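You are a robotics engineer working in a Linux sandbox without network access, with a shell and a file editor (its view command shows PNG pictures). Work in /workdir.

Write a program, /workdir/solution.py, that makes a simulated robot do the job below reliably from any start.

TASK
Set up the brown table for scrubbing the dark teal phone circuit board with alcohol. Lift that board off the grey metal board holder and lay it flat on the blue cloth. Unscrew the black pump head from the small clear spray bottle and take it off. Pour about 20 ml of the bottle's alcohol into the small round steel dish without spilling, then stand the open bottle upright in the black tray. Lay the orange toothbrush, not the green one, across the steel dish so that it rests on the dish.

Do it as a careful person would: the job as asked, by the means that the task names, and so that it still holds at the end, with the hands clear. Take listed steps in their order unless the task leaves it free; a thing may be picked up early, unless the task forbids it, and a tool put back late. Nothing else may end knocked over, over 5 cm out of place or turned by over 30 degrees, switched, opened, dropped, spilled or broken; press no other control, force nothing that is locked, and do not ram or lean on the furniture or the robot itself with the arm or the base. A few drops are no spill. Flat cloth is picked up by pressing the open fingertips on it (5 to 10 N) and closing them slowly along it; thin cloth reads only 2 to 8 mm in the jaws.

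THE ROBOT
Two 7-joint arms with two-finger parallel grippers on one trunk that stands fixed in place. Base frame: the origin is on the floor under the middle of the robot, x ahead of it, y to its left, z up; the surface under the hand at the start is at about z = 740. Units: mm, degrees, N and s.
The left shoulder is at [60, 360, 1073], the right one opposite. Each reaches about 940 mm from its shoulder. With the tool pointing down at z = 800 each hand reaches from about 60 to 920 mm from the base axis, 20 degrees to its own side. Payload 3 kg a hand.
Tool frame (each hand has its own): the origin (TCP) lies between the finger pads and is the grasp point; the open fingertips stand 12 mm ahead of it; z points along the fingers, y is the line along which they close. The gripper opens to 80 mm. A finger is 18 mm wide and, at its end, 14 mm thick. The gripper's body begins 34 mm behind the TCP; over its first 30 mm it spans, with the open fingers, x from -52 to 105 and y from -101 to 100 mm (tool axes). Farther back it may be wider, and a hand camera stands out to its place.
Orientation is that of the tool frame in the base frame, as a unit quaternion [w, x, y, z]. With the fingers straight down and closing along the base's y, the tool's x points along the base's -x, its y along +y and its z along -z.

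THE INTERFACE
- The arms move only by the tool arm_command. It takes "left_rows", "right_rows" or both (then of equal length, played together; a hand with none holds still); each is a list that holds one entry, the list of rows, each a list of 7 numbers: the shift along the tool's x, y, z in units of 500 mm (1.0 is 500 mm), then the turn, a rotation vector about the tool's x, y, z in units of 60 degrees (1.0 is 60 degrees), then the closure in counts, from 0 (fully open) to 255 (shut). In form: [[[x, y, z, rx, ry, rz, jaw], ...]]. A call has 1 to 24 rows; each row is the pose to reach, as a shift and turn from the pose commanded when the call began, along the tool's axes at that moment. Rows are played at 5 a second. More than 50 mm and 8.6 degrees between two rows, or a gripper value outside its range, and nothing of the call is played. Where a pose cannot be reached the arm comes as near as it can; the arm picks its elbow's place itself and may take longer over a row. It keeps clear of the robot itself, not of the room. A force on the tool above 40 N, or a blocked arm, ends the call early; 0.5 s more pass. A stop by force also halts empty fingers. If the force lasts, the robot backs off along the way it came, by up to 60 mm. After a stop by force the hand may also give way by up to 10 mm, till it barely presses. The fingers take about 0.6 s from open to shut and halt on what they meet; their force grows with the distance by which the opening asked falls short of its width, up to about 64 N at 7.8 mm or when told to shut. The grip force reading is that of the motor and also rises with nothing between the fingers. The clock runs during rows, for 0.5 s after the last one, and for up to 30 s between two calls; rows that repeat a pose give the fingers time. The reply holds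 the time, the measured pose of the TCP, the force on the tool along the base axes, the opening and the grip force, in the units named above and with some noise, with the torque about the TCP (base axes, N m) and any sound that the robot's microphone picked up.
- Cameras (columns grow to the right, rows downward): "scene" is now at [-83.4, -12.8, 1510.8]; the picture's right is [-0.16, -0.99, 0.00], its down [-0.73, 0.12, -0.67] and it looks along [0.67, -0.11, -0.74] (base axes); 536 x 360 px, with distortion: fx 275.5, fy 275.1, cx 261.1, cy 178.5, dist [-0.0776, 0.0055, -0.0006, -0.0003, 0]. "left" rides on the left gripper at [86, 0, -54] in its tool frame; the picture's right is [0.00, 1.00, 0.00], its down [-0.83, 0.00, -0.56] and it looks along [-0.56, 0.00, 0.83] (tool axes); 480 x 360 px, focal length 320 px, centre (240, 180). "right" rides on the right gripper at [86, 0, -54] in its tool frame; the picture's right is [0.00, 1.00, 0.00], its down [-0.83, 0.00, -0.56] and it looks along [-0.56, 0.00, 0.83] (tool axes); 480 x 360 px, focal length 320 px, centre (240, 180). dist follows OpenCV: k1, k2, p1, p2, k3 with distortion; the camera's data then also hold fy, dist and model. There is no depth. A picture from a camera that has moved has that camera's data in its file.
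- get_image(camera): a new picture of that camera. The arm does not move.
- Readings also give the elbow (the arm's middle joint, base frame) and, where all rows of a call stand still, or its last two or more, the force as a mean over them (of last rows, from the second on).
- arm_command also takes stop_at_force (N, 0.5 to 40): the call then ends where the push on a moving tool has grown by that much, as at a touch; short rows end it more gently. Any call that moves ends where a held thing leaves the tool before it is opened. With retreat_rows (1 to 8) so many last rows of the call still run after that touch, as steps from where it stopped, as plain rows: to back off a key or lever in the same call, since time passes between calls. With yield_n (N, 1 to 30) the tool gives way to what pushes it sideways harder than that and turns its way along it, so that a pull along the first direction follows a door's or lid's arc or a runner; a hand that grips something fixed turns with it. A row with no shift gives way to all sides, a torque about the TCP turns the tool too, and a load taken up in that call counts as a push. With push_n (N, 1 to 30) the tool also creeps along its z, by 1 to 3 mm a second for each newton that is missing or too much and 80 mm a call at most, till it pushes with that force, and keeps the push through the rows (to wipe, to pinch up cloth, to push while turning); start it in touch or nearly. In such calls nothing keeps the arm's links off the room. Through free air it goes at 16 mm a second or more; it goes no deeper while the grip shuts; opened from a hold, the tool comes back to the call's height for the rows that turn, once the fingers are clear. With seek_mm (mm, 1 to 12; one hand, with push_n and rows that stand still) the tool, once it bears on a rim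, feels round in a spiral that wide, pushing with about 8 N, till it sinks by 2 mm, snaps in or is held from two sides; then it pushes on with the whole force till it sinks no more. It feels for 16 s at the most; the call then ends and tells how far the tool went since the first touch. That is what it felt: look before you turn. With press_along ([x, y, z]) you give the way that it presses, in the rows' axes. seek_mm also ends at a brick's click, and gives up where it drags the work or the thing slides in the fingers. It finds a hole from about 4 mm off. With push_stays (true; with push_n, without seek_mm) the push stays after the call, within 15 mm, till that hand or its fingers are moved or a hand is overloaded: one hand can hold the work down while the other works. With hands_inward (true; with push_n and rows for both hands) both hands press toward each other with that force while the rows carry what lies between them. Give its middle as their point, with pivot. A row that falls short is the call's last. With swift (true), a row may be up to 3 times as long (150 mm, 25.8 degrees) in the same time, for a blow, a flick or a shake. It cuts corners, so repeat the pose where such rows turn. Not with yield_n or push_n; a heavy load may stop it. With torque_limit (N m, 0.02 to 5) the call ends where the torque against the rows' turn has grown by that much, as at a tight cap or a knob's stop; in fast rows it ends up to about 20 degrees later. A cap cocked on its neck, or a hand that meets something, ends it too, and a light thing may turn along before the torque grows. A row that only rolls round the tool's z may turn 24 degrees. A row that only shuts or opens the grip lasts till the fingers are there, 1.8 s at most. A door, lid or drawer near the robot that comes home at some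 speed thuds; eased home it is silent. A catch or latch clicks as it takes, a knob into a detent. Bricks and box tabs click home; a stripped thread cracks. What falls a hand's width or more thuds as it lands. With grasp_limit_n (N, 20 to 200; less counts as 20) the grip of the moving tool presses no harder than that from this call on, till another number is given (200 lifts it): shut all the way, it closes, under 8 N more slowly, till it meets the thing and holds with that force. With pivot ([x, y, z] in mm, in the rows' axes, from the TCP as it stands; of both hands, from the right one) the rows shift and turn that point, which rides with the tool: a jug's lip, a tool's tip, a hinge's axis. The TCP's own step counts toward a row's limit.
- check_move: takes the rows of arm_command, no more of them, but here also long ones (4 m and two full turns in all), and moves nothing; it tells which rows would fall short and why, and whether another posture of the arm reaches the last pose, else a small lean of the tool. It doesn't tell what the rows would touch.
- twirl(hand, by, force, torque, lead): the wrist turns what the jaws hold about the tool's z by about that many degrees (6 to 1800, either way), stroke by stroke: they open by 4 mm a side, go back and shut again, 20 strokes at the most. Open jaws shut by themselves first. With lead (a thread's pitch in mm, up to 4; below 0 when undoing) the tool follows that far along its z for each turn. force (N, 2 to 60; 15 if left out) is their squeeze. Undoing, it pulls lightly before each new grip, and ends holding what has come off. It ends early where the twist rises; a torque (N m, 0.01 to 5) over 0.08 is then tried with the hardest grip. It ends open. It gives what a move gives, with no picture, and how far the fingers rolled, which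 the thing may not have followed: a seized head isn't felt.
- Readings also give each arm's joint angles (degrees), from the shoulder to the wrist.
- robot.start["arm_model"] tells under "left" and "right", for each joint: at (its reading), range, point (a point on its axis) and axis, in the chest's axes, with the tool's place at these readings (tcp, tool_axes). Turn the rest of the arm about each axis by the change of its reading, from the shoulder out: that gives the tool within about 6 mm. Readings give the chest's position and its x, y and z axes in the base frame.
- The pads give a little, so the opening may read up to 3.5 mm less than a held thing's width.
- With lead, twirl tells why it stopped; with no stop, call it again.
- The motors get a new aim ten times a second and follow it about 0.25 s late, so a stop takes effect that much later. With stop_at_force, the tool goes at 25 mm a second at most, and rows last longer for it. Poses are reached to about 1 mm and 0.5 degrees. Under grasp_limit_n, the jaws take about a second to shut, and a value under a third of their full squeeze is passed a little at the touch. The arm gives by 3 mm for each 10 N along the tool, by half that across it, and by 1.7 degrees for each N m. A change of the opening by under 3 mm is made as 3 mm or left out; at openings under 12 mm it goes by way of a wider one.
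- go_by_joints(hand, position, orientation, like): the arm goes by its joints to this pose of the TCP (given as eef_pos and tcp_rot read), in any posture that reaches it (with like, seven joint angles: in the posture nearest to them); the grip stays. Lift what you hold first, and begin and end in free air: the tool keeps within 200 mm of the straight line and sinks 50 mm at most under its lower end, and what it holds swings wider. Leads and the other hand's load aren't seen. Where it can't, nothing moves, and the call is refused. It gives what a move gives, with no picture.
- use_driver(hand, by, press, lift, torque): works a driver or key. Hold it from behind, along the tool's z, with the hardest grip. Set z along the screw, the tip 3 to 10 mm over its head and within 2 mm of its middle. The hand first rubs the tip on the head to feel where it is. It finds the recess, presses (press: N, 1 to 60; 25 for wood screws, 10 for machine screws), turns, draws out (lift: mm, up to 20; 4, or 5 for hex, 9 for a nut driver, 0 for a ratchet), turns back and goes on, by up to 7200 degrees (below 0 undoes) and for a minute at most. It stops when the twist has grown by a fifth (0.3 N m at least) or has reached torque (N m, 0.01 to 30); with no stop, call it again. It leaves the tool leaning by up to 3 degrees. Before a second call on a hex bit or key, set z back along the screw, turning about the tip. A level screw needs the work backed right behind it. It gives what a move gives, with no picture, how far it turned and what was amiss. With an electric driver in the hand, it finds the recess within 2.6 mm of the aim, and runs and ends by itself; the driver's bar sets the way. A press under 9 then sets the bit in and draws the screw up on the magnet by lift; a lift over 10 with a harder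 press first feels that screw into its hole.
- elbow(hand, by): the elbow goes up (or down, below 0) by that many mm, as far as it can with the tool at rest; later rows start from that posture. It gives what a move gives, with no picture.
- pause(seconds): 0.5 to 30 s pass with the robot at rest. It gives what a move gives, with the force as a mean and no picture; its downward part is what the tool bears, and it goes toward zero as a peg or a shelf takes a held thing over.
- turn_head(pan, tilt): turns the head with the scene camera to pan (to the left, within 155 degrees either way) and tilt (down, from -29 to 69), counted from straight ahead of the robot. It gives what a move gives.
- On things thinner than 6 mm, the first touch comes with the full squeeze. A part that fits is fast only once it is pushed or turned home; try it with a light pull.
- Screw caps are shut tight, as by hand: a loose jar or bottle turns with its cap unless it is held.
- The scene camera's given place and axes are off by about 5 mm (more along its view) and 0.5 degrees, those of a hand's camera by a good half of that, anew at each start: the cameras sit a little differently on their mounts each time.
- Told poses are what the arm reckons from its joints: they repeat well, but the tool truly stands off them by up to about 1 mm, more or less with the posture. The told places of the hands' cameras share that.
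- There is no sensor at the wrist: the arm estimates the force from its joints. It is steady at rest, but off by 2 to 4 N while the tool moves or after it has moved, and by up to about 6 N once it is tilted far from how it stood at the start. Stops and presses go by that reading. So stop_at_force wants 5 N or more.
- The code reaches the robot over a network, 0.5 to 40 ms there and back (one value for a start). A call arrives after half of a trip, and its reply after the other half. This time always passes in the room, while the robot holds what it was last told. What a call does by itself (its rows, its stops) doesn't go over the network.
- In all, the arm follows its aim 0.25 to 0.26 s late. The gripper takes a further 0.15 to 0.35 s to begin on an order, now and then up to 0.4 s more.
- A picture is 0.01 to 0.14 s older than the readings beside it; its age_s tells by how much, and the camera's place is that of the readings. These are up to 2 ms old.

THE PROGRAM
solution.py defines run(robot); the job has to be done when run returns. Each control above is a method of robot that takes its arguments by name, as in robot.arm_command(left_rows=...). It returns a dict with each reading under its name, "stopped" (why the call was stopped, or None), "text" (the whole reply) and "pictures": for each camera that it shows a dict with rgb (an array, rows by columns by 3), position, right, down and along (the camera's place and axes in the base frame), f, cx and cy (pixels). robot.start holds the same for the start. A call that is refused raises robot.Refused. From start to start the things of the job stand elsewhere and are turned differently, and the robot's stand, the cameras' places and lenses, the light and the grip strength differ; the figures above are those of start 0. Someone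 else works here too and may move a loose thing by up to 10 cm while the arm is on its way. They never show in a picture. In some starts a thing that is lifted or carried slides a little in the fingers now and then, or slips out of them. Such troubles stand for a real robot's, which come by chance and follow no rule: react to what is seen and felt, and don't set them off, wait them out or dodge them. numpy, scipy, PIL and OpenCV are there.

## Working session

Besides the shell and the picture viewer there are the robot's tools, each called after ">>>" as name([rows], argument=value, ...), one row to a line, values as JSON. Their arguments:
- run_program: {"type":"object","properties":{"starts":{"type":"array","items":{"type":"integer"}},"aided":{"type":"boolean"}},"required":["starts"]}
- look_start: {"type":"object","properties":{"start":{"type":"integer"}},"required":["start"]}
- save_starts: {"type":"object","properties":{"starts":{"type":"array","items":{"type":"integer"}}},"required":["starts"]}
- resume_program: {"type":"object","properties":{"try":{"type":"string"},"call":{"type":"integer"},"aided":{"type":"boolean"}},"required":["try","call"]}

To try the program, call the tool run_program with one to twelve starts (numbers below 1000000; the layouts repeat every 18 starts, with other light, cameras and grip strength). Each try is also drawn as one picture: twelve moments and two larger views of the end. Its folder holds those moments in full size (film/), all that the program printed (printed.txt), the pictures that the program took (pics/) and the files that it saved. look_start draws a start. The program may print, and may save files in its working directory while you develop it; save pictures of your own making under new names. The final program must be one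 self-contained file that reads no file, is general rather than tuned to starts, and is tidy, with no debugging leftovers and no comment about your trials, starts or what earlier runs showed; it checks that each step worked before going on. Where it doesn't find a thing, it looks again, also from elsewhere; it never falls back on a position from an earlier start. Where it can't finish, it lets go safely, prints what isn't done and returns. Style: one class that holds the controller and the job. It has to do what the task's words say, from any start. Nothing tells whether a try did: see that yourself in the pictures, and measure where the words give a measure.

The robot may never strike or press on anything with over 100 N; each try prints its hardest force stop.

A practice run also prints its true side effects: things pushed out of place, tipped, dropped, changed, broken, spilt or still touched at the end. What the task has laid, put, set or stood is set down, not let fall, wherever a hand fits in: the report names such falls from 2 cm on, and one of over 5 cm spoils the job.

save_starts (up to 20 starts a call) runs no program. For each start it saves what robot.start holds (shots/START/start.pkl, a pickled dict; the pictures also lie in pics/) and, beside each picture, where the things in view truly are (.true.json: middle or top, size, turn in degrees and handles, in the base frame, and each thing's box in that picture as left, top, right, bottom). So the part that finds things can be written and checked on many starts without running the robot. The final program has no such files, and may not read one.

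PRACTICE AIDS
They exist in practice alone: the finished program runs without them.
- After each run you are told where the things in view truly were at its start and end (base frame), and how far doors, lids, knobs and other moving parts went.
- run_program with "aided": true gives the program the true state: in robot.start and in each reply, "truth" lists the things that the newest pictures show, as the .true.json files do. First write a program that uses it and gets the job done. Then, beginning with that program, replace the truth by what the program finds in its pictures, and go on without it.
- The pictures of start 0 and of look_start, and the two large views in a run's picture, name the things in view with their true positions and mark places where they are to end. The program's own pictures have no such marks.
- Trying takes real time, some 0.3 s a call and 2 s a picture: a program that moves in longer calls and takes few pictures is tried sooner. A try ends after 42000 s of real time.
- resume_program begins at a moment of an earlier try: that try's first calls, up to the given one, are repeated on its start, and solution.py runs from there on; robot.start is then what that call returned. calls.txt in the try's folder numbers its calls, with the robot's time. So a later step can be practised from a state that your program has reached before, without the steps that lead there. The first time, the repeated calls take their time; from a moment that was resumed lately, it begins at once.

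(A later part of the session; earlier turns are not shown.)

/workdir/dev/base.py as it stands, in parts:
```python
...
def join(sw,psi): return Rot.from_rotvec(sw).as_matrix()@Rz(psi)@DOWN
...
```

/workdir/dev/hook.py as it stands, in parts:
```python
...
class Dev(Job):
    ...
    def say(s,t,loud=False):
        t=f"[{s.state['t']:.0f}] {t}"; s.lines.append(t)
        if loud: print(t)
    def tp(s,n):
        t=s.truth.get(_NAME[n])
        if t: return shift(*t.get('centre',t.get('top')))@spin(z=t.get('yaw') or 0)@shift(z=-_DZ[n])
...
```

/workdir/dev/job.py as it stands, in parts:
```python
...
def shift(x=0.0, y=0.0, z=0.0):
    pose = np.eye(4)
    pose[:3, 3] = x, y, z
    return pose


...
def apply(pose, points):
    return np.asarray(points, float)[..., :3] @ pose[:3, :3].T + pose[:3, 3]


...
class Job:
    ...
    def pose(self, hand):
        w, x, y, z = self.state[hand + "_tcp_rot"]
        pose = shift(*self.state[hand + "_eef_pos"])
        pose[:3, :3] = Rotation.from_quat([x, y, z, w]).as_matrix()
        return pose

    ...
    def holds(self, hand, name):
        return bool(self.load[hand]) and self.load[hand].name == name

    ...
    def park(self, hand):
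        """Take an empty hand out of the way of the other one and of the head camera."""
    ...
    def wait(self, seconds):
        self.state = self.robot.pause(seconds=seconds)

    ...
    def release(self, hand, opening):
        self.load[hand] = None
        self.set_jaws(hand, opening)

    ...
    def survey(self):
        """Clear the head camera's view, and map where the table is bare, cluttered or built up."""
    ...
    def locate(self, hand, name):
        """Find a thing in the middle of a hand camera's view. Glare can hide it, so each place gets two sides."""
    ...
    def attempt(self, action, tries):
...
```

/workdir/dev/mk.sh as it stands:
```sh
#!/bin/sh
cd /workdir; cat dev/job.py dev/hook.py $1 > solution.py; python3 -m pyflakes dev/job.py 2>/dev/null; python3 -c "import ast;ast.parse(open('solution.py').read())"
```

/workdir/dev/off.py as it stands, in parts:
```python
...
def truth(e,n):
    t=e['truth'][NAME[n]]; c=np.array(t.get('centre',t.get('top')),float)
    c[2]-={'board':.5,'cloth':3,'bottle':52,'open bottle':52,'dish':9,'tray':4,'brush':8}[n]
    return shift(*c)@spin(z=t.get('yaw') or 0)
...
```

>>> run_program(starts=[1,2,4,5], aided=true)

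```text
start 1: the program ran to its end; ended at 57 s after 39 calls; force stops 0; side effects: none; picture: runs/035_start1/film.png
truly, at the start (base frame, mm): phone mainboard middle [621.0, 221.0, 766.0], turned -90.0 degrees; microfibre cloth middle [803.0, -52.0, 743.0], its own corners [[705.0, 41.0, 743.0], [709.0, -145.0, 743.0], [895.0, -142.0, 743.0], [891.0, 43.0, 743.0]], 100% lying open; small spray bottle middle [600.0, -129.0, 792.0], turned -90.0 degrees; steel parts dish middle [620.0, 79.0, 749.0], turned 16.0 degrees; black board tray top [651.0, -495.0, 744.0], turned 29.0 degrees; toothbrush middle [702.0, -288.0, 748.0], turned 52.0 degrees; spray button middle [600.0, -129.0, 865.0], slid to -0.0 (shut 0.0, open 4.0); spray pump head middle [600.0, -129.0, 800.0], turned -90.0 degrees; right holder jaw middle [621.0, 192.0, 757.0], slid to 0.0 (shut -4.0, open 16.0); left holder jaw middle [621.0, 250.0, 757.0], slid to 0.0 (shut -4.0, open 16.0); chip clamp lever middle [569.0, 204.0, 757.0], turned to 0.0 degrees (shut 0.0, open 80.0); circuit board holder middle [601.0, 221.0, 752.0], turned -90.0 degrees; holder screw knob middle [621.0, 264.0, 751.0], turned to 0.0 degrees (shut -480.0, open 1920.0); chip clamp slider middle [573.0, 266.0, 757.0], slid to 0.0 (shut 0.0, open 20.0); cotton swab middle [788.0, 329.0, 742.0], turned -138.0 degrees; cotton swab middle [826.0, 268.0, 742.0], turned -96.0 degrees
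truly, at the end (base frame, mm): phone mainboard middle [621.0, 221.0, 766.0], turned -90.0 degrees; microfibre cloth middle [803.0, -52.0, 743.0], its own corners [[705.0, 41.0, 743.0], [709.0, -145.0, 743.0], [895.0, -142.0, 743.0], [891.0, 43.0, 743.0]], 100% lying open; small spray bottle middle [600.0, -129.0, 792.0], turned -90.0 degrees; steel parts dish middle [620.0, 79.0, 749.0], turned 16.0 degrees; black board tray top [651.0, -495.0, 744.0], turned 29.0 degrees; toothbrush middle [702.0, -288.0, 748.0], turned 52.0 degrees; board tray middle [651.0, -495.0, 747.0], turned 29.0 degrees
truly, parts that move: spray button slides from 0 (shut) to 4 (open) mm: -0 at the start, -0 to -0 on the way, -0 at the end; right holder jaw slides from -4 (shut) to 16 (open) mm: 0 at the start, 0 to 0 on the way, 0 at the end; left holder jaw slides from -4 (shut) to 16 (open) mm: 0 at the start, 0 to 0 on the way, 0 at the end; chip clamp lever turns from 0 (shut) to 80 (open) degrees: 0 at the start, 0 to 0 on the way, 0 at the end; holder screw knob turns from -480 (shut) to 1920 (open) degrees: 0 at the start, 0 to 0 on the way, 0 at the end; chip clamp slider slides from 0 (shut) to 20 (open) mm: 0 at the start, 0 to 0 on the way, 0 at the end; cleaner lid turns from 0 (shut) to 105 (open) degrees: -0 at the start, -0 to -0 on the way, -0 at the end
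[34] DROP at [ 599 -128  933]
{'name': 'small spray bottle', 'centre': [600.0, -129.0, 792.0], 'size': [38.0, 38.0, 104.0], 'yaw': -90.0, 'tilt': 0, 'foot_top_z': [740.0, 844.0]} {'name': 'spray pump head', 'centre': [600.0, -129.0, 800.0], 'size': [25.0, 25.0, 106.0], 'yaw': -90.0, 'tilt': 0, 'foot_top_z': [747.0, 853.0]}

start 2: the program ran to its end; ended at 56 s after 39 calls; force stops 0; side effects: spray bottle was dropped, not set down; picture: runs/035_start2/film.png
truly, at the start (base frame, mm): phone mainboard middle [605.0, 250.0, 766.0], turned -90.0 degrees; microfibre cloth middle [753.0, -52.0, 743.0], its own corners [[655.0, 41.0, 743.0], [659.0, -145.0, 743.0], [845.0, -142.0, 743.0], [841.0, 43.0, 743.0]], 100% lying open; small spray bottle middle [584.0, -100.0, 792.0], turned -90.0 degrees; steel parts dish middle [420.0, 161.0, 749.0], turned -44.0 degrees; black board tray top [896.0, -299.0, 744.0], turned -174.0 degrees; toothbrush middle [429.0, -263.0, 748.0], turned -160.0 degrees; spray button middle [584.0, -100.0, 865.0], slid to -0.0 (shut 0.0, open 4.0); spray pump head middle [584.0, -100.0, 800.0], turned -90.0 degrees; chip clamp lever middle [553.0, 233.0, 757.0], turned to 0.0 degrees (shut 0.0, open 80.0); right holder jaw middle [605.0, 221.0, 757.0], slid to 0.0 (shut -4.0, open 16.0); circuit board holder middle [585.0, 250.0, 752.0], turned -90.0 degrees; chip clamp slider middle [557.0, 295.0, 757.0], slid to 0.0 (shut 0.0, open 20.0); left holder jaw middle [605.0, 279.0, 757.0], slid to 0.0 (shut -4.0, open 16.0); holder screw knob middle [605.0, 293.0, 751.0], turned to 0.0 degrees (shut -480.0, open 1920.0); flat precision screwdriver middle [806.0, 94.0, 746.0], turned 14.0 degrees; cross precision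 screwdriver middle [821.0, 140.0, 746.0], turned -6.0 degrees
truly, at the end (base frame, mm): phone mainboard middle [605.0, 250.0, 766.0], turned -90.0 degrees; microfibre cloth middle [753.0, -52.0, 743.0], its own corners [[655.0, 41.0, 743.0], [659.0, -145.0, 743.0], [845.0, -142.0, 743.0], [841.0, 43.0, 743.0]], 100% lying open; small spray bottle middle [576.0, -84.0, 792.0], turned -90.0 degrees; steel parts dish middle [420.0, 161.0, 749.0], turned -44.0 degrees; black board tray top [896.0, -299.0, 744.0], turned -174.0 degrees; toothbrush middle [429.0, -263.0, 748.0], turned -160.0 degrees
truly, parts that move: spray button slides from 0 (shut) to 4 (open) mm: -0 at the start, -0 to -0 on the way, -0 at the end; chip clamp lever turns from 0 (shut) to 80 (open) degrees: 0 at the start, 0 to 0 on the way, 0 at the end; right holder jaw slides from -4 (shut) to 16 (open) mm: 0 at the start, 0 to 0 on the way, 0 at the end; chip clamp slider slides from 0 (shut) to 20 (open) mm: 0 at the start, 0 to 0 on the way, 0 at the end; left holder jaw slides from -4 (shut) to 16 (open) mm: 0 at the start, 0 to 0 on the way, 0 at the end; holder screw knob turns from -480 (shut) to 1920 (open) degrees: 0 at the start, 0 to 0 on the way, 0 at the end
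[34] DROP at [559 -29 950]
[39] MOVED bottle [-8, 16, 0]
{'name': 'small spray bottle', 'centre': [576.0, -84.0, 792.0], 'size': [38.0, 38.0, 104.0], 'yaw': -90.0, 'tilt': 0, 'foot_top_z': [740.0, 844.0]} {'name': 'spray pump head', 'centre': [584.0, -100.0, 800.0], 'size': [25.0, 25.0, 106.0], 'yaw': -90.0, 'tilt': 0, 'foot_top_z': [747.0, 853.0]}

start 4: the program ran to its end; ended at 78 s after 51 calls; force stops 0; side effects: spray bottle tipped; spray bottle was dropped, not set down; spray bottle/cap was dropped, not set down; picture: runs/035_start4/film.png
truly, at the start (base frame, mm): phone mainboard middle [636.0, 250.0, 766.0], turned -90.0 degrees; microfibre cloth middle [803.0, -52.0, 743.0], its own corners [[705.0, 41.0, 743.0], [709.0, -145.0, 743.0], [895.0, -142.0, 743.0], [891.0, 43.0, 743.0]], 100% lying open; small spray bottle middle [615.0, -100.0, 792.0], turned -90.0 degrees; steel parts dish middle [486.0, -112.0, 749.0], turned 62.0 degrees; black board tray top [892.0, -281.0, 744.0], turned 29.0 degrees; toothbrush middle [607.0, -413.0, 748.0], turned -156.0 degrees; right holder jaw middle [636.0, 221.0, 757.0], slid to 0.0 (shut -4.0, open 16.0); spray button middle [615.0, -100.0, 865.0], slid to -0.0 (shut 0.0, open 4.0); left holder jaw middle [636.0, 279.0, 757.0], slid to 0.0 (shut -4.0, open 16.0); circuit board holder middle [616.0, 250.0, 752.0], turned -90.0 degrees; holder screw knob middle [636.0, 293.0, 751.0], turned to 0.0 degrees (shut -480.0, open 1920.0); spray pump head middle [615.0, -100.0, 800.0], turned -90.0 degrees; chip clamp slider middle [588.0, 295.0, 757.0], slid to 0.0 (shut 0.0, open 20.0); flat precision screwdriver middle [856.0, 94.0, 746.0], turned 14.0 degrees; cross precision screwdriver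 middle [871.0, 140.0, 746.0], turned -6.0 degrees; cotton swab middle [826.0, 268.0, 742.0], turned -96.0 degrees
truly, at the end (base frame, mm): phone mainboard middle [636.0, 250.0, 766.0], turned -90.0 degrees; microfibre cloth middle [803.0, -52.0, 743.0], its own corners [[705.0, 41.0, 743.0], [709.0, -145.0, 743.0], [895.0, -142.0, 743.0], [891.0, 43.0, 743.0]], 100% lying open; small spray bottle middle [608.0, -124.0, 759.0], turned -169.0 degrees; steel parts dish middle [486.0, -112.0, 749.0], turned 62.0 degrees; black board tray top [892.0, -281.0, 744.0], turned 29.0 degrees; toothbrush middle [607.0, -413.0, 748.0], turned -156.0 degrees; chip clamp slider middle [588.0, 295.0, 757.0], slid to 0.0 (shut 0.0, open 20.0)
truly, parts that move: right holder jaw slides from -4 (shut) to 16 (open) mm: 0 at the start, 0 to 0 on the way, 0 at the end; spray button slides from 0 (shut) to 4 (open) mm: -0 at the start, -0 to -0 on the way, -0 at the end; left holder jaw slides from -4 (shut) to 16 (open) mm: 0 at the start, 0 to 0 on the way, 0 at the end; holder screw knob turns from -480 (shut) to 1920 (open) degrees: 0 at the start, 0 to 0 on the way, 0 at the end; chip clamp slider slides from 0 (shut) to 20 (open) mm: 0 at the start, 0 to 0 on the way, 0 at the end; cleaner lid turns from 0 (shut) to 105 (open) degrees: -0 at the start, -0 to -0 on the way, -0 at the end
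[34] DROP at [560 -30 950]
[39] MOVED bottle [-7, -24, -33]
{'name': 'small spray bottle', 'centre': [608.0, -124.0, 759.0], 'size': [38.0, 38.0, 104.0], 'yaw': -169.0, 'tilt': 90, 'foot_top_z': [731.0, 786.0]} {'name': 'spray pump head', 'centre': [615.0, -100.0, 800.0], 'size': [25.0, 25.0, 106.0], 'yaw': -90.0, 'tilt': 0, 'foot_top_z': [747.0, 853.0]}

start 5: the program ran to its end; ended at 54 s after 39 calls; force stops 0; side effects: none; picture: runs/035_start5/film.png
truly, at the start (base frame, mm): phone mainboard middle [571.0, 289.0, 766.0], turned -90.0 degrees; microfibre cloth middle [753.0, 48.0, 743.0], its own corners [[655.0, 141.0, 743.0], [659.0, -45.0, 743.0], [845.0, -42.0, 743.0], [841.0, 143.0, 743.0]], 100% lying open; small spray bottle middle [550.0, -61.0, 792.0], turned -90.0 degrees; steel parts dish middle [400.0, 93.0, 749.0], turned 84.0 degrees; black board tray top [933.0, -184.0, 744.0], turned -157.0 degrees; toothbrush middle [504.0, -201.0, 748.0], turned -167.0 degrees; right holder jaw middle [571.0, 260.0, 757.0], slid to 0.0 (shut -4.0, open 16.0); left holder jaw middle [571.0, 318.0, 757.0], slid to 0.0 (shut -4.0, open 16.0); holder screw knob middle [571.0, 332.0, 751.0], turned to 0.0 degrees (shut -480.0, open 1920.0); circuit board holder middle [551.0, 289.0, 752.0], turned -90.0 degrees; spray button middle [550.0, -61.0, 865.0], slid to -0.0 (shut 0.0, open 4.0); spray pump head middle [550.0, -61.0, 800.0], turned -90.0 degrees; cleaner lid middle [809.0, -440.0, 856.0], turned to -0.0 degrees (shut 0.0, open 105.0); cross precision screwdriver middle [821.0, 240.0, 746.0], turned -6.0 degrees; flat precision screwdriver middle [806.0, 194.0, 746.0], turned 14.0 degrees; cotton swab middle [776.0, 368.0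, 742.0], turned -96.0 degrees
truly, at the end (base frame, mm): phone mainboard middle [571.0, 289.0, 766.0], turned -90.0 degrees; microfibre cloth middle [753.0, 48.0, 743.0], its own corners [[655.0, 141.0, 743.0], [659.0, -45.0, 743.0], [845.0, -42.0, 743.0], [841.0, 143.0, 743.0]], 100% lying open; small spray bottle middle [550.0, -61.0, 792.0], turned -90.0 degrees; steel parts dish middle [400.0, 93.0, 749.0], turned 84.0 degrees; black board tray top [933.0, -184.0, 744.0], turned -157.0 degrees; toothbrush middle [504.0, -201.0, 748.0], turned -167.0 degrees; chip clamp slider middle [523.0, 334.0, 757.0], slid to 0.0 (shut 0.0, open 20.0); holder screw knob middle [571.0, 332.0, 751.0], turned to 0.0 degrees (shut -480.0, open 1920.0); left holder jaw middle [571.0, 318.0, 757.0], slid to 0.0 (shut -4.0, open 16.0); circuit board holder middle [551.0, 289.0, 752.0], turned -90.0 degrees
truly, parts that move: right holder jaw slides from -4 (shut) to 16 (open) mm: 0 at the start, 0 to 0 on the way, 0 at the end; left holder jaw slides from -4 (shut) to 16 (open) mm: 0 at the start, 0 to 0 on the way, 0 at the end; holder screw knob turns from -480 (shut) to 1920 (open) degrees: 0 at the start, 0 to 0 on the way, 0 at the end; spray button slides from 0 (shut) to 4 (open) mm: -0 at the start, -0 to -0 on the way, -0 at the end; cleaner lid turns from 0 (shut) to 105 (open) degrees: -0 at the start, -0 to -0 on the way, -0 at the end; cleaner start button slides from 0 (shut) to 2 (open) mm: -0 at the start, -0 to -0 on the way, -0 at the end; chip clamp slider slides from 0 (shut) to 20 (open) mm: 0 at the start, 0 to 0 on the way, 0 at the end
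[31] DROP at [549 -60 917]
{'name': 'small spray bottle', 'centre': [550.0, -61.0, 792.0], 'size': [38.0, 38.0, 104.0], 'yaw': -90.0, 'tilt': 0, 'foot_top_z': [740.0, 844.0]} {'name': 'spray pump head', 'centre': [550.0, -61.0, 800.0], 'size': [25.0, 25.0, 106.0], 'yaw': -90.0, 'tilt': 0, 'foot_top_z': [747.0, 853.0]}
```

```bash
cd /workdir; python3 - <<'EOF'
import pickle,numpy as np,cv2
L=pickle.load(open('runs/035_start4/log.pkl','rb'))
print([(k,e['tag']) for k,e in enumerate(L)]); print(L[-1]['truth']['spray button'],L[-1]['truth']['spray pump head'])
im=[L[k]['pic']['rgb'][:,:480] for k in (5,6,7,9,10,11)]
cv2.imwrite('/tmp/a.png',np.vstack([np.hstack(im[:3]),np.hstack(im[3:6])])[...,::-1])
EOF
```

```text
[(0, 'survey:'), (1, 'locate:cloth'), (2, 'locate:bottle'), (3, 'approach:bottle'), (4, 'approach:bottle'), (5, 'survey:'), (6, 'run:'), (7, 'run:'), (8, 'run:'), (9, 'run:'), (10, 'run:'), (11, 'run:'), (12, 'run:')]
{'name': 'spray button', 'centre': [623.0, -195.0, 758.0], 'handles': [[624.0, -202.0, 758.0]], 'moves': 'slides', 'axis': [-0.2, 0.98, 0.01], 'now': -0.0, 'shut_open': [0.0, 4.0]} {'name': 'spray pump head', 'centre': [609.0, -132.0, 759.0], 'size': [25.0, 25.0, 106.0], 'yaw': -169.0, 'tilt': 90, 'foot_top_z': [740.0, 777.0]}
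```

View /tmp/a.png

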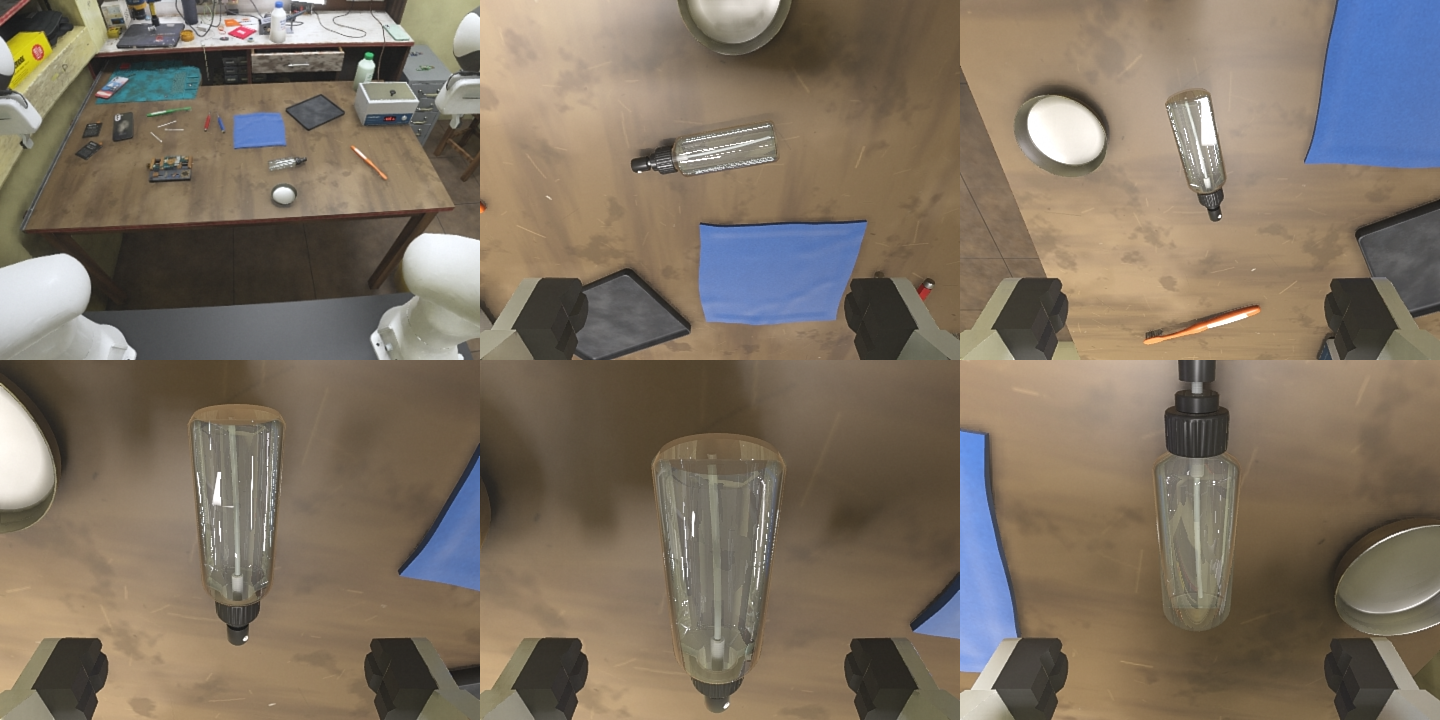

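```bash
cd /workdir; awk '/draw_head/,/set_down.*XXX/' runs/034_start14/trace.txt | cut -c1-100 | head -62
cat > dev/x_near.py <<'EOF'

# ---- practice: let the brush go close to the dish to test the recovery
class Near(Dev):
    once=True
    def carry(s,hand,pose):
        if s.once and s.holds(hand,'brush'):
            s.once=False; rng=np.random.default_rng()
            a=rng.uniform(0,360); d=np.array([np.cos(np.radians(a)),np.sin(np.radians(a))])
            d=d*rng.uniform(42,66)
            super().carry(hand,shift(*d)@pose); s.release(hand,20); s.wait(1)
            s.say(f"DROP {np.int_(apply(inv(pose@inv(shift(z=0))),s.pose(hand)[:3,3]))}",True)
            raise RuntimeError('dropped')
        super().carry(hand,pose)
    def grip(s,hand,name,grasp,*a,**k):
        t=s.truth['toothbrush']; s.say(f"grip {name} x{grasp[0,3]:.0f} tilt {t['tilt']} z {t['centre'][2]} dish {np.int_(apply(inv(s.tp('brush')),s.tp('dish')[:3,3])[:2])}",True)
        super().grip(hand,name,grasp,*a,**k)
def run(robot):
    j=Near(robot)
    try:
        j.survey(); j.locate('left','cloth'); j.park('left'); j.locate('right','tray'); j.known['open bottle']=j.locate('right','bottle')
        j.attempt(j.lay_brush,6)
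        j.attempt(j.recover,2)
    finally:
        open('trace.txt','w').write('\n'.join(j.lines)+'\n'); j.log[0]['start']=robot.start
        pickle.dump(j.log,open('log.pkl','wb')); pickle.dump(j.trace,open('states.pkl','wb'))
EOF
dev/mk.sh dev/x_near.py
```

```text
[153]     r draw_head [ 560 -230 1030] e0.4/0.2 j[-41  -4  55 127   4  54  71] g44.2 
[157]     r draw_head [ 586 -177  955] e0.7/0.3 j[-48  44  50 117  56  73  40] g44.2 
[160]     r draw_head [560 -30 955] e0.9/0.3 j[-36  47  57 119  67  58  37] g44.2 
[163]     r draw_head [560 -30 970] e0.5/0.3 j[-38  45  58 119  68  58  37] g24.0 
[165]     r draw_head [ 560  -30 1085] e1.0/0.1 j[-47  32  69 121  73  62  47] g24.0 
[167]     r draw_head [ 580 -148 1085] e2.0/0.1 j[-59  31  66 120  64  75  50] g24.0 
[170]     l open_bottle [540 230 915] e1.3/0.1 j[ -15   32    6  121   70   96 -153] g36.0 
[177]     r travel [ 520 -160 1085] e0.3/0.5 j[-57 -32  70 124  33  70  -1] g24.0 
[180]     r travel [ 520 -160  910] e0.9/0.4 j[-79 -31 103 133  43  47  -6] g24.0 
[181]     r travel [ 520 -160  783] e0.8/0.6 j[-98 -42 127 130  62  37 -18] g24.0 
[184]     r lower [ 520 -160  753] e0.6/0.1 j[-101  -46  131  128   66   36  -20] g24.0 
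[187]     r set_down [ 520 -160  813] e0.8/0.0 j[-94 -39 122 132  57  39 -15] g37.2 
[190]     r rise [ 520 -160 1000] e1.0/0.1 j[-64 -29  83 131  35  58  -2] g37.2 
[191]     r park [ 520 -250 1000] e1.6/0.2 j[-64 -28  74 136  33  56 -11] g37.2 
[197]     l tip_bottle [541 229 915] e0.4/0.3 j[   1    8    4  133   46   50 -128] g36.0 
[198]     l rise [541 230 932] e1.0/0.3 j[   1    6    4  133   45   52 -126] g36.0 
[200]     l travel [421 401 931] e0.8/0.2 j[ -11   -7   -8  150   33   60 -142] g36.2 
[201]     l travel [421 401 932] e1.1/0.3 j[ -11   -7   -7  150   34   60 -142] g36.2 
[201] look 16 left locate:dish L[422 401 931] R[ 390 -489 1100]
[201]   dish #16 ok 0.92 at [401 269 740] err [0, 1, 0]
[203]     l tip_bottle [430 332 874] e0.4/0.3 j[  -4    2   -1  148   36   54 -149] g36.2 
[203] look 17 left tip_bottle: L[430 332 874] R[ 390 -489 1100]
[203]   dish #17 ok 0.96 at [401 268 740] err [0, 0, 0]
[204]     l tip_bottle [440 352 816] e1.2/0.3 j[  -4   11   -1  147   37   42 -153] g36.2 
[206]     l tip_bottle [440 352 788] e0.5/0.2 j[  -1   14    0  149   37   30 -151] g36.2 
[206] look 18 scene has_moved:dish L[440 352 789] R[ 390 -489 1100]
[206]   dish #18 ok 0.98 at [399 278 740] err [-2, 11, 0]
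[206] look 19 left measure_slide: L[440 352 789] R[ 390 -489 1100]
[206]   slide 38.0 -> 38.0 true 37.8
[207]     l tip_bottle [440 352 776] e0.5/0.6 j[  -1   17    0  149   38   29 -152] g36.2 
[209]     l pour [440 353 773] e0.6/0.5 j[  19   17  -11  156   26    6 -133] g36.0 
[210]     l pour [440 352 776] e0.6/0.3 j[  -1   17    0  149   38   28 -152] g36.0 
[214]     l tip_bottle [440 352 866] e0.6/0.3 j[  -8    8   -2  143   36   60 -153] g36.0 
[215]     l rise [440 352 885] e1.0/0.2 j[  -8    5   -2  143   35   62 -151] g36.0 
[220]     l hold_upright [560 -30 885] e2.0/0.5 j[  16   27   16  115   63   39 -122] g36.0 
[223]     l hold_upright [560 -30 885] e1.0/0.2 j[  -2   44   25  110   87   71 -151] g36.0 
[223] look 20 left measure_slide: L[560 -29 885] R[ 390 -490 1100]
[223]   slide 38.0 -> 38.0 true 38.0
[224]     l hold_upright [560 -30 885] e0.8/0.2 j[  -2   44   25  110   87   71 -151] g36.0 
[228]     r travel [ 520 -260 1030] e0.7/0.4 j[ 11 -10   0 136   0  54 -18] g56.2 
[231]     r pass_right [ 554  -59 1016] e0.8/0.1 j[ 22   3   5 127  32  37 -75] g56.2 
[233]     r pass_right [560 -30 923] e0.9/0.3 j[ 23  15   8 126  38  26 -81] g56.2 
[240]     l pass_right [583 107 884] e0.9/0.1 j[ -12   42   19  112   76   82 -150] g64.1 
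[240]     r travel [560 -30 923] e1.0/0.3 j[ 23  15   8 125  38  26 -81] g37.0 
[242]     l read_level [586 117 933] e0.4/0.2 j[  -5   22   16  119   66   64 -136] g64.1 
[244] look 21 left read_level: L[586 117 934] R[559 -30 922]
[244]   foot [-0.3 -0.8] true [ 1.2 -0.8 -1. ]
[244]   level 34.25
[244]     l read_level [586 117 926] e0.9/0.5 j[  -5   23   16  119   66   64 -136] g64.1 
[246] look 22 left read_level: L[585 117 925] R[559 -29 922]
[246]   foot [-0.5 -0.8] true [ 1.2 -0.8 -1. ]
[246]   level 34.75
[247]     l rise [ 585  117 1000] e0.5/0.2 j[  -6   15   16  119   65   68 -129] g64.1 
[249]     l park [585 250 999] e0.8/0.2 j[ -15   14    9  119   57   79 -134] g64.1 
[253]     r carry [560 -29 867] e1.1/0.1 j[ 21  22  11 125  43  20 -87] g37.0 
[256]     r travel [ 859 -179  869] e1.9/0.6 j[  7  66   1  46  25  62 -84] g37.0 
[257]     r travel [ 859 -179  867] e0.6/0.2 j[  7  65   1  48  26  61 -85] g37.0 
[258]     r carry [ 859 -179  852] e0.2/0.3 j[  7  67   1  47  26  61 -85] g37.0 
[258] look 23 right deliver:tray L[ 390  489 1099] R[ 859 -180  853]
[258]   tray #23 ok 0.97 at [ 856 -174  740] err [-2, 8, 0]
[262]     r lower [ 859 -179  816] e4.2/0.2 j[  7  70   2  44  26  59 -85] g37.0 touch
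[262]     r lower [ 859 -179  816] e4.1/0.4 j[  7  70   2  45  26  59 -86] g37.0 
```

>>> run_program(starts=[2,4,3,16,11], aided=true)

```text
start 2: the program ran to its end; ended at 235 s after 167 calls; force stops 0; side effects: none; picture: runs/036_start2/film.png
truly, at the start (base frame, mm): phone mainboard middle [605.0, 250.0, 766.0], turned -90.0 degrees; microfibre cloth middle [753.0, -52.0, 743.0], its own corners [[655.0, 41.0, 743.0], [659.0, -145.0, 743.0], [845.0, -142.0, 743.0], [841.0, 43.0, 743.0]], 100% lying open; small spray bottle middle [584.0, -100.0, 792.0], turned -90.0 degrees; steel parts dish middle [420.0, 161.0, 749.0], turned -44.0 degrees; black board tray top [896.0, -299.0, 744.0], turned -174.0 degrees; toothbrush middle [429.0, -263.0, 748.0], turned -160.0 degrees; spray button middle [584.0, -100.0, 865.0], slid to -0.0 (shut 0.0, open 4.0); spray pump head middle [584.0, -100.0, 800.0], turned -90.0 degrees; chip clamp lever middle [553.0, 233.0, 757.0], turned to 0.0 degrees (shut 0.0, open 80.0); right holder jaw middle [605.0, 221.0, 757.0], slid to 0.0 (shut -4.0, open 16.0); circuit board holder middle [585.0, 250.0, 752.0], turned -90.0 degrees; chip clamp slider middle [557.0, 295.0, 757.0], slid to 0.0 (shut 0.0, open 20.0); left holder jaw middle [605.0, 279.0, 757.0], slid to 0.0 (shut -4.0, open 16.0); holder screw knob middle [605.0, 293.0, 751.0], turned to 0.0 degrees (shut -480.0, open 1920.0); flat precision screwdriver middle [806.0, 94.0, 746.0], turned 14.0 degrees; cross precision screwdriver middle [821.0, 140.0, 746.0], turned -6.0 degrees
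truly, at the end (base frame, mm): phone mainboard middle [605.0, 250.0, 766.0], turned -90.0 degrees; microfibre cloth middle [753.0, -52.0, 743.0], its own corners [[655.0, 41.0, 743.0], [659.0, -145.0, 743.0], [845.0, -142.0, 743.0], [841.0, 43.0, 743.0]], 100% lying open; small spray bottle middle [584.0, -100.0, 792.0], turned -90.0 degrees; steel parts dish middle [420.0, 160.0, 749.0], turned -45.0 degrees; black board tray top [896.0, -299.0, 744.0], turned -174.0 degrees; toothbrush middle [420.0, 139.0, 761.0], turned -90.0 degrees
truly, parts that move: spray button slides from 0 (shut) to 4 (open) mm: -0 at the start, -0 to -0 on the way, -0 at the end; chip clamp lever turns from 0 (shut) to 80 (open) degrees: 0 at the start, 0 to 0 on the way, 0 at the end; right holder jaw slides from -4 (shut) to 16 (open) mm: 0 at the start, 0 to 0 on the way, 0 at the end; chip clamp slider slides from 0 (shut) to 20 (open) mm: 0 at the start, 0 to 0 on the way, 0 at the end; left holder jaw slides from -4 (shut) to 16 (open) mm: 0 at the start, 0 to 0 on the way, 0 at the end; holder screw knob turns from -480 (shut) to 1920 (open) degrees: 0 at the start, 0 to 0 on the way, 0 at the end; cleaner lid turns from 0 (shut) to 105 (open) degrees: -0 at the start, -0 to -0 on the way, -0 at the end; cleaner start button slides from 0 (shut) to 2 (open) mm: -0 at the start, -0 to -0 on the way, -0 at the end
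[44]   brush #8 ok 0.95 at [ 435 -261  740] err [6, 2, 0]
[46] grip brush x-12 tilt 0 z 748.0 dish [-136 -401]
[59] DROP [ 15 -62   1]
Trouble: dropped.
[65] MOVED brush [53, 389, 0]
[68]   brush #10 REJ none
[73]   brush #11 REJ none
[105] grip brush x74 tilt 0 z 748.0 dish [-35 -62]
Trouble: the toothbrush had to be moved to a free place to be taken by its middle.
[147]   brush #24 ok 0.96 at [ 585 -240  740] err [6, -1, 0]
[150] grip brush x-13 tilt 0 z 748.0 dish [ 159 -401]
[162] inhand brush right off [6, 0, -1] tilt 6
[175]   brush #26 ok 0.84 at [420  66 740] err [0, -73, -13]
[177]   brush #27 ok 0.84 at [420 165 740] err [0, 26, -13]
[180]   brush #28 ok 0.86 at [420  66 740] err [0, -73, -13]
[182]   brush #29 ok 0.83 at [419 166 740] err [0, 27, -13]
[187]   brush #30 REJ none
[191]   brush #31 REJ none
[193]   brush #32 REJ none
[197]   brush #33 REJ none
[198]   brush #34 REJ none
[209]   brush #35 REJ none
[212]   brush #36 REJ none
[216]   brush #37 REJ none
[219]   brush #38 REJ none
[224]   brush #39 REJ none

start 4: the program ran to its end; ended at 207 s after 159 calls; force stops 0; side effects: none; picture: runs/036_start4/film.png
truly, at the start (base frame, mm): phone mainboard middle [636.0, 250.0, 766.0], turned -90.0 degrees; microfibre cloth middle [803.0, -52.0, 743.0], its own corners [[705.0, 41.0, 743.0], [709.0, -145.0, 743.0], [895.0, -142.0, 743.0], [891.0, 43.0, 743.0]], 100% lying open; small spray bottle middle [615.0, -100.0, 792.0], turned -90.0 degrees; steel parts dish middle [486.0, -112.0, 749.0], turned 62.0 degrees; black board tray top [892.0, -281.0, 744.0], turned 29.0 degrees; toothbrush middle [607.0, -413.0, 748.0], turned -156.0 degrees; right holder jaw middle [636.0, 221.0, 757.0], slid to 0.0 (shut -4.0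, open 16.0); spray button middle [615.0, -100.0, 865.0], slid to -0.0 (shut 0.0, open 4.0); left holder jaw middle [636.0, 279.0, 757.0], slid to 0.0 (shut -4.0, open 16.0); circuit board holder middle [616.0, 250.0, 752.0], turned -90.0 degrees; holder screw knob middle [636.0, 293.0, 751.0], turned to 0.0 degrees (shut -480.0, open 1920.0); spray pump head middle [615.0, -100.0, 800.0], turned -90.0 degrees; chip clamp slider middle [588.0, 295.0, 757.0], slid to 0.0 (shut 0.0, open 20.0); flat precision screwdriver middle [856.0, 94.0, 746.0], turned 14.0 degrees; cross precision screwdriver middle [871.0, 140.0, 746.0], turned -6.0 degrees; cotton swab middle [826.0, 268.0, 742.0], turned -96.0 degrees
truly, at the end (base frame, mm): phone mainboard middle [636.0, 250.0, 766.0], turned -90.0 degrees; microfibre cloth middle [803.0, -52.0, 743.0], its own corners [[705.0, 41.0, 743.0], [709.0, -145.0, 743.0], [895.0, -142.0, 743.0], [891.0, 43.0, 743.0]], 100% lying open; small spray bottle middle [615.0, -100.0, 792.0], turned -90.0 degrees; steel parts dish middle [487.0, -111.0, 749.0], turned 61.0 degrees; black board tray top [892.0, -281.0, 744.0], turned 29.0 degrees; toothbrush middle [505.0, -89.0, 761.0], turned 46.0 degrees; chip clamp slider middle [588.0, 295.0, 757.0], slid to 0.0 (shut 0.0, open 20.0)
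truly, parts that move: right holder jaw slides from -4 (shut) to 16 (open) mm: 0 at the start, 0 to 0 on the way, 0 at the end; spray button slides from 0 (shut) to 4 (open) mm: -0 at the start, -0 to -0 on the way, -0 at the end; left holder jaw slides from -4 (shut) to 16 (open) mm: 0 at the start, 0 to 0 on the way, 0 at the end; holder screw knob turns from -480 (shut) to 1920 (open) degrees: 0 at the start, 0 to 0 on the way, 0 at the end; chip clamp slider slides from 0 (shut) to 20 (open) mm: 0 at the start, 0 to 0 on the way, 0 at the end; cleaner lid turns from 0 (shut) to 105 (open) degrees: -0 at the start, -0 to -0 on the way, -0 at the end; cleaner start button slides from 0 (shut) to 2 (open) mm: -0 at the start, -0 to -0 on the way, -0 at the end
[41]   brush #8 ok 0.96 at [ 613 -411  740] err [6, 2, 0]
[44] grip brush x-12 tilt 0 z 748.0 dish [ -11 -324]
[59] DROP [-45 -23  -4]
Trouble: dropped.
[65] MOVED brush [-136, 357, 10]
[68]   brush #10 REJ none
[72]   brush #11 REJ none
[103] grip brush x-20 tilt 14 z 758.0 dish [ 50 -28]
[113] inhand brush right off [10, 2, 10] tilt 18
[113]   dish #18 REJ 0.45 at [ 480 -103  740] err [-6, 8, 0]
[123]   dish #20 REJ 0.56 at [470 -91 740] err [-15, 21, 0]
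[135]   brush #21 ok 0.83 at [556 -36 740] err [51, 52, -13]
[138]   brush #22 ok 0.79 at [ 487 -109  740] err [-18, -21, -13]
[140]   brush #23 ok 0.84 at [553 -39 740] err [48, 49, -13]
[142]   brush #24 ok 0.80 at [ 487 -108  740] err [-18, -19, -13]
[146]   brush #25 ok 0.78 at [558 -40 740] err [53, 49, -13]
[148]   brush #26 ok 0.79 at [ 488 -107  740] err [-17, -19, -13]
[150]   brush #27 ok 0.84 at [553 -39 740] err [49, 49, -13]
[153]   brush #28 ok 0.80 at [ 487 -108  740] err [-17, -20, -13]
[155]   brush #29 ok 0.77 at [557 -40 740] err [52, 49, -13]
[158]   brush #30 ok 0.79 at [ 488 -108  740] err [-17, -19, -13]
[160]   brush #31 ok 0.84 at [553 -39 740] err [49, 50, -13]
[162]   brush #32 ok 0.80 at [ 488 -108  740] err [-17, -19, -13]
[165]   brush #33 ok 0.79 at [557 -40 740] err [52, 48, -13]
[167]   brush #34 ok 0.80 at [ 488 -108  740] err [-17, -19, -13]
[170]   brush #35 ok 0.84 at [553 -39 740] err [49, 49, -13]
[172]   brush #36 ok 0.80 at [ 488 -108  740] err [-17, -19, -13]
[186]   brush #37 REJ none
[197]   brush #38 REJ none

start 3: the program ran to its end; ended at 131 s after 92 calls; force stops 0; side effects: none; picture: runs/036_start3/film.png
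truly, at the start (base frame, mm): phone mainboard middle [602.0, 300.0, 766.0], turned -90.0 degrees; microfibre cloth middle [753.0, -2.0, 743.0], its own corners [[655.0, 91.0, 743.0], [659.0, -95.0, 743.0], [845.0, -92.0, 743.0], [841.0, 93.0, 743.0]], 100% lying open; small spray bottle middle [581.0, -50.0, 792.0], turned -90.0 degrees; steel parts dish middle [489.0, 145.0, 749.0], turned 89.0 degrees; black board tray top [949.0, -224.0, 744.0], turned 64.0 degrees; toothbrush middle [471.0, -257.0, 748.0], turned -110.0 degrees; spray button middle [581.0, -50.0, 865.0], slid to -0.0 (shut 0.0, open 4.0); spray pump head middle [581.0, -50.0, 800.0], turned -90.0 degrees; chip clamp lever middle [550.0, 283.0, 757.0], turned to 0.0 degrees (shut 0.0, open 80.0); right holder jaw middle [602.0, 271.0, 757.0], slid to 0.0 (shut -4.0, open 16.0); circuit board holder middle [582.0, 300.0, 752.0], turned -90.0 degrees; left holder jaw middle [602.0, 329.0, 757.0], slid to 0.0 (shut -4.0, open 16.0); chip clamp slider middle [554.0, 345.0, 757.0], slid to 0.0 (shut 0.0, open 20.0); holder screw knob middle [602.0, 343.0, 751.0], turned to 0.0 degrees (shut -480.0, open 1920.0); flat precision screwdriver middle [806.0, 144.0, 746.0], turned 14.0 degrees; cross precision screwdriver middle [821.0, 190.0, 746.0], turned -6.0 degrees
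truly, at the end (base frame, mm): phone mainboard middle [602.0, 300.0, 766.0], turned -90.0 degrees; microfibre cloth middle [753.0, -2.0, 743.0], its own corners [[655.0, 91.0, 743.0], [659.0, -95.0, 743.0], [845.0, -92.0, 743.0], [841.0, 93.0, 743.0]], 100% lying open; small spray bottle middle [581.0, -50.0, 792.0], turned -90.0 degrees; steel parts dish middle [484.0, 150.0, 749.0], turned 91.0 degrees; black board tray top [949.0, -224.0, 744.0], turned 64.0 degrees; toothbrush middle [495.0, 134.0, 761.0], turned -68.0 degrees; holder screw knob middle [602.0, 343.0, 751.0], turned to 0.0 degrees (shut -480.0, open 1920.0); left holder jaw middle [602.0, 329.0, 757.0], slid to 0.0 (shut -4.0, open 16.0); circuit board holder middle [582.0, 300.0, 752.0], turned -90.0 degrees
truly, parts that move: spray button slides from 0 (shut) to 4 (open) mm: -0 at the start, -0 to -0 on the way, -0 at the end; chip clamp lever turns from 0 (shut) to 80 (open) degrees: 0 at the start, 0 to 0 on the way, 0 at the end; right holder jaw slides from -4 (shut) to 16 (open) mm: 0 at the start, 0 to 0 on the way, 0 at the end; left holder jaw slides from -4 (shut) to 16 (open) mm: 0 at the start, 0 to 0 on the way, 0 at the end; chip clamp slider slides from 0 (shut) to 20 (open) mm: 0 at the start, 0 to 0 on the way, 0 at the end; holder screw knob turns from -480 (shut) to 1920 (open) degrees: 0 at the start, 0 to 0 on the way, 0 at the end; cleaner lid turns from 0 (shut) to 105 (open) degrees: -0 at the start, -0 to -0 on the way, -0 at the end; cleaner start button slides from 0 (shut) to 2 (open) mm: -0 at the start, -0 to -0 on the way, -0 at the end
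[46] grip brush x-12 tilt 0 z 748.0 dish [-383 -120]
[59] DROP [30 44  3]
Trouble: dropped.
[66] MOVED brush [-30, 340, -1]
[69]   brush #10 REJ none
[74]   brush #11 REJ none
[90]   dish #14 ok 0.75 at [484 151 740] err [-5, 7, 0]
[102]   brush #16 ok 0.94 at [436  93 740] err [-5, 11, 1]
[104]   brush #17 ok 0.77 at [435 100 740] err [-5, 18, 1]
[108] grip brush x3 tilt 90 z 747.0 dish [-51  58]
[115] MOVED dish [-6, 6, 0]
[115] inhand brush right off [19, 3, -1] tilt 90

start 16: the program ran to its end; ended at 189 s after 131 calls; force stops 0; side effects: none; picture: runs/036_start16/film.png
truly, at the start (base frame, mm): phone mainboard middle [583.0, 250.0, 766.0], turned -90.0 degrees; microfibre cloth middle [803.0, -52.0, 743.0], its own corners [[705.0, 41.0, 743.0], [709.0, -145.0, 743.0], [895.0, -142.0, 743.0], [891.0, 43.0, 743.0]], 100% lying open; small spray bottle middle [562.0, -100.0, 792.0], turned -90.0 degrees; steel parts dish middle [543.0, 105.0, 749.0], turned 89.0 degrees; black board tray top [790.0, -279.0, 744.0], turned 29.0 degrees; toothbrush middle [541.0, -410.0, 748.0], turned 70.0 degrees; spray button middle [562.0, -100.0, 865.0], slid to -0.0 (shut 0.0, open 4.0); spray pump head middle [562.0, -100.0, 800.0], turned -90.0 degrees; right holder jaw middle [583.0, 221.0, 757.0], slid to 0.0 (shut -4.0, open 16.0); chip clamp lever middle [531.0, 233.0, 757.0], turned to 0.0 degrees (shut 0.0, open 80.0); circuit board holder middle [563.0, 250.0, 752.0], turned -90.0 degrees; left holder jaw middle [583.0, 279.0, 757.0], slid to 0.0 (shut -4.0, open 16.0); chip clamp slider middle [535.0, 295.0, 757.0], slid to 0.0 (shut 0.0, open 20.0); holder screw knob middle [583.0, 293.0, 751.0], turned to 0.0 degrees (shut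 -480.0, open 1920.0); flat precision screwdriver middle [856.0, 94.0, 746.0], turned 14.0 degrees; cross precision screwdriver middle [871.0, 140.0, 746.0], turned -6.0 degrees
truly, at the end (base frame, mm): phone mainboard middle [583.0, 250.0, 766.0], turned -90.0 degrees; microfibre cloth middle [803.0, -52.0, 743.0], its own corners [[705.0, 41.0, 743.0], [709.0, -145.0, 743.0], [895.0, -142.0, 743.0], [891.0, 43.0, 743.0]], 100% lying open; small spray bottle middle [562.0, -100.0, 792.0], turned -90.0 degrees; steel parts dish middle [542.0, 104.0, 749.0], turned 89.0 degrees; black board tray top [790.0, -279.0, 744.0], turned 29.0 degrees; toothbrush middle [522.0, 95.0, 766.0], turned -149.0 degrees; holder screw knob middle [583.0, 293.0, 751.0], turned to 0.0 degrees (shut -480.0, open 1920.0); left holder jaw middle [583.0, 279.0, 757.0], slid to 0.0 (shut -4.0, open 16.0)
truly, parts that move: spray button slides from 0 (shut) to 4 (open) mm: -0 at the start, -0 to -0 on the way, -0 at the end; right holder jaw slides from -4 (shut) to 16 (open) mm: 0 at the start, 0 to 0 on the way, 0 at the end; chip clamp lever turns from 0 (shut) to 80 (open) degrees: 0 at the start, 0 to 0 on the way, 0 at the end; left holder jaw slides from -4 (shut) to 16 (open) mm: 0 at the start, 0 to 0 on the way, 0 at the end; chip clamp slider slides from 0 (shut) to 20 (open) mm: 0 at the start, 0 to 0 on the way, 0 at the end; holder screw knob turns from -480 (shut) to 1920 (open) degrees: 0 at the start, 0 to 0 on the way, 0 at the end; cleaner lid turns from 0 (shut) to 105 (open) degrees: -0 at the start, -0 to -0 on the way, -0 at the end; cleaner start button slides from 0 (shut) to 2 (open) mm: -0 at the start, -0 to -0 on the way, -0 at the end
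[44]   brush #7 ok 0.98 at [ 543 -404  740] err [2, 5, 0]
[48] grip brush x-12 tilt 0 z 748.0 dish [484 174]
[63] DROP [-58   2   6]
Trouble: dropped.
[70] MOVED brush [66, 477, 10]
[72]   brush #10 REJ none
[77]   brush #11 REJ none
[108] grip brush x74 tilt 172 z 758.0 dish [-72  17]
Trouble: the toothbrush had to be moved to a free place to be taken by its middle.
[150]   brush #24 ok 0.95 at [ 594 -224  740] err [5, 9, 1]
[153] grip brush x-11 tilt 172 z 747.0 dish [-262 -219]
[164] inhand brush right off [11, 0, -1] tilt 165
[164]   dish #25 REJ 0.54 at [535 113 740] err [-7, 8, 0]
[174]   dish #27 REJ 0.50 at [535 113 740] err [-7, 8, 0]

start 11: the program ran to its end; ended at 147 s after 102 calls; force stops 0; side effects: none; picture: runs/036_start11/film.png
truly, at the start (base frame, mm): phone mainboard middle [571.0, 236.0, 766.0], turned -90.0 degrees; microfibre cloth middle [753.0, -2.0, 743.0], its own corners [[655.0, 91.0, 743.0], [659.0, -95.0, 743.0], [845.0, -92.0, 743.0], [841.0, 93.0, 743.0]], 100% lying open; small spray bottle middle [550.0, -114.0, 792.0], turned -90.0 degrees; steel parts dish middle [414.0, 19.0, 749.0], turned -23.0 degrees; black board tray top [828.0, -214.0, 744.0], turned 169.0 degrees; toothbrush middle [520.0, -358.0, 748.0], turned -74.0 degrees; chip clamp lever middle [519.0, 219.0, 757.0], turned to 0.0 degrees (shut 0.0, open 80.0); spray button middle [550.0, -114.0, 865.0], slid to -0.0 (shut 0.0, open 4.0); right holder jaw middle [571.0, 207.0, 757.0], slid to 0.0 (shut -4.0, open 16.0); circuit board holder middle [551.0, 236.0, 752.0], turned -90.0 degrees; spray pump head middle [550.0, -114.0, 800.0], turned -90.0 degrees; chip clamp slider middle [523.0, 281.0, 757.0], slid to 0.0 (shut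 0.0, open 20.0); left holder jaw middle [571.0, 265.0, 757.0], slid to 0.0 (shut -4.0, open 16.0); holder screw knob middle [571.0, 279.0, 751.0], turned to 0.0 degrees (shut -480.0, open 1920.0); flat precision screwdriver middle [806.0, 144.0, 746.0], turned 14.0 degrees; cross precision screwdriver middle [821.0, 190.0, 746.0], turned -6.0 degrees
truly, at the end (base frame, mm): phone mainboard middle [571.0, 236.0, 766.0], turned -90.0 degrees; microfibre cloth middle [753.0, -2.0, 743.0], its own corners [[655.0, 91.0, 743.0], [659.0, -95.0, 743.0], [845.0, -92.0, 743.0], [841.0, 93.0, 743.0]], 100% lying open; small spray bottle middle [550.0, -114.0, 792.0], turned -90.0 degrees; steel parts dish middle [414.0, 19.0, 749.0], turned -23.0 degrees; black board tray top [828.0, -214.0, 744.0], turned 169.0 degrees; toothbrush middle [419.0, 6.0, 765.0], turned -75.0 degrees; chip clamp slider middle [523.0, 281.0, 757.0], slid to 0.0 (shut 0.0, open 20.0); holder screw knob middle [571.0, 279.0, 751.0], turned to 0.0 degrees (shut -480.0, open 1920.0); left holder jaw middle [571.0, 265.0, 757.0], slid to 0.0 (shut -4.0, open 16.0)
truly, parts that move: chip clamp lever turns from 0 (shut) to 80 (open) degrees: 0 at the start, 0 to 0 on the way, 0 at the end; spray button slides from 0 (shut) to 4 (open) mm: -0 at the start, -0 to -0 on the way, -0 at the end; right holder jaw slides from -4 (shut) to 16 (open) mm: 0 at the start, 0 to 0 on the way, 0 at the end; chip clamp slider slides from 0 (shut) to 20 (open) mm: 0 at the start, 0 to 0 on the way, 0 at the end; left holder jaw slides from -4 (shut) to 16 (open) mm: 0 at the start, 0 to 0 on the way, 0 at the end; holder screw knob turns from -480 (shut) to 1920 (open) degrees: 0 at the start, 0 to 0 on the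 way, 0 at the end; cleaner lid turns from 0 (shut) to 105 (open) degrees: -0 at the start, -0 to -0 on the way, -0 at the end; cleaner start button slides from 0 (shut) to 2 (open) mm: -0 at the start, -0 to -0 on the way, -0 at the end
[42] MOVED brush [28, -50, 0]
[42]   brush #8 REJ 0.47 at [ 530 -350  740] err [-18, 57, 0]
[59]   brush #12 ok 0.98 at [ 546 -402  740] err [-2, 5, 0]
[62] grip brush x-12 tilt 0 z 748.0 dish [-447  -11]
[76] DROP [-49 -39  -4]
Trouble: dropped.
[83] MOVED brush [-48, 465, -1]
[86]   brush #14 REJ none
[90]   brush #15 REJ none
[122] grip brush x-11 tilt 172 z 747.0 dish [ 17 -92]
```

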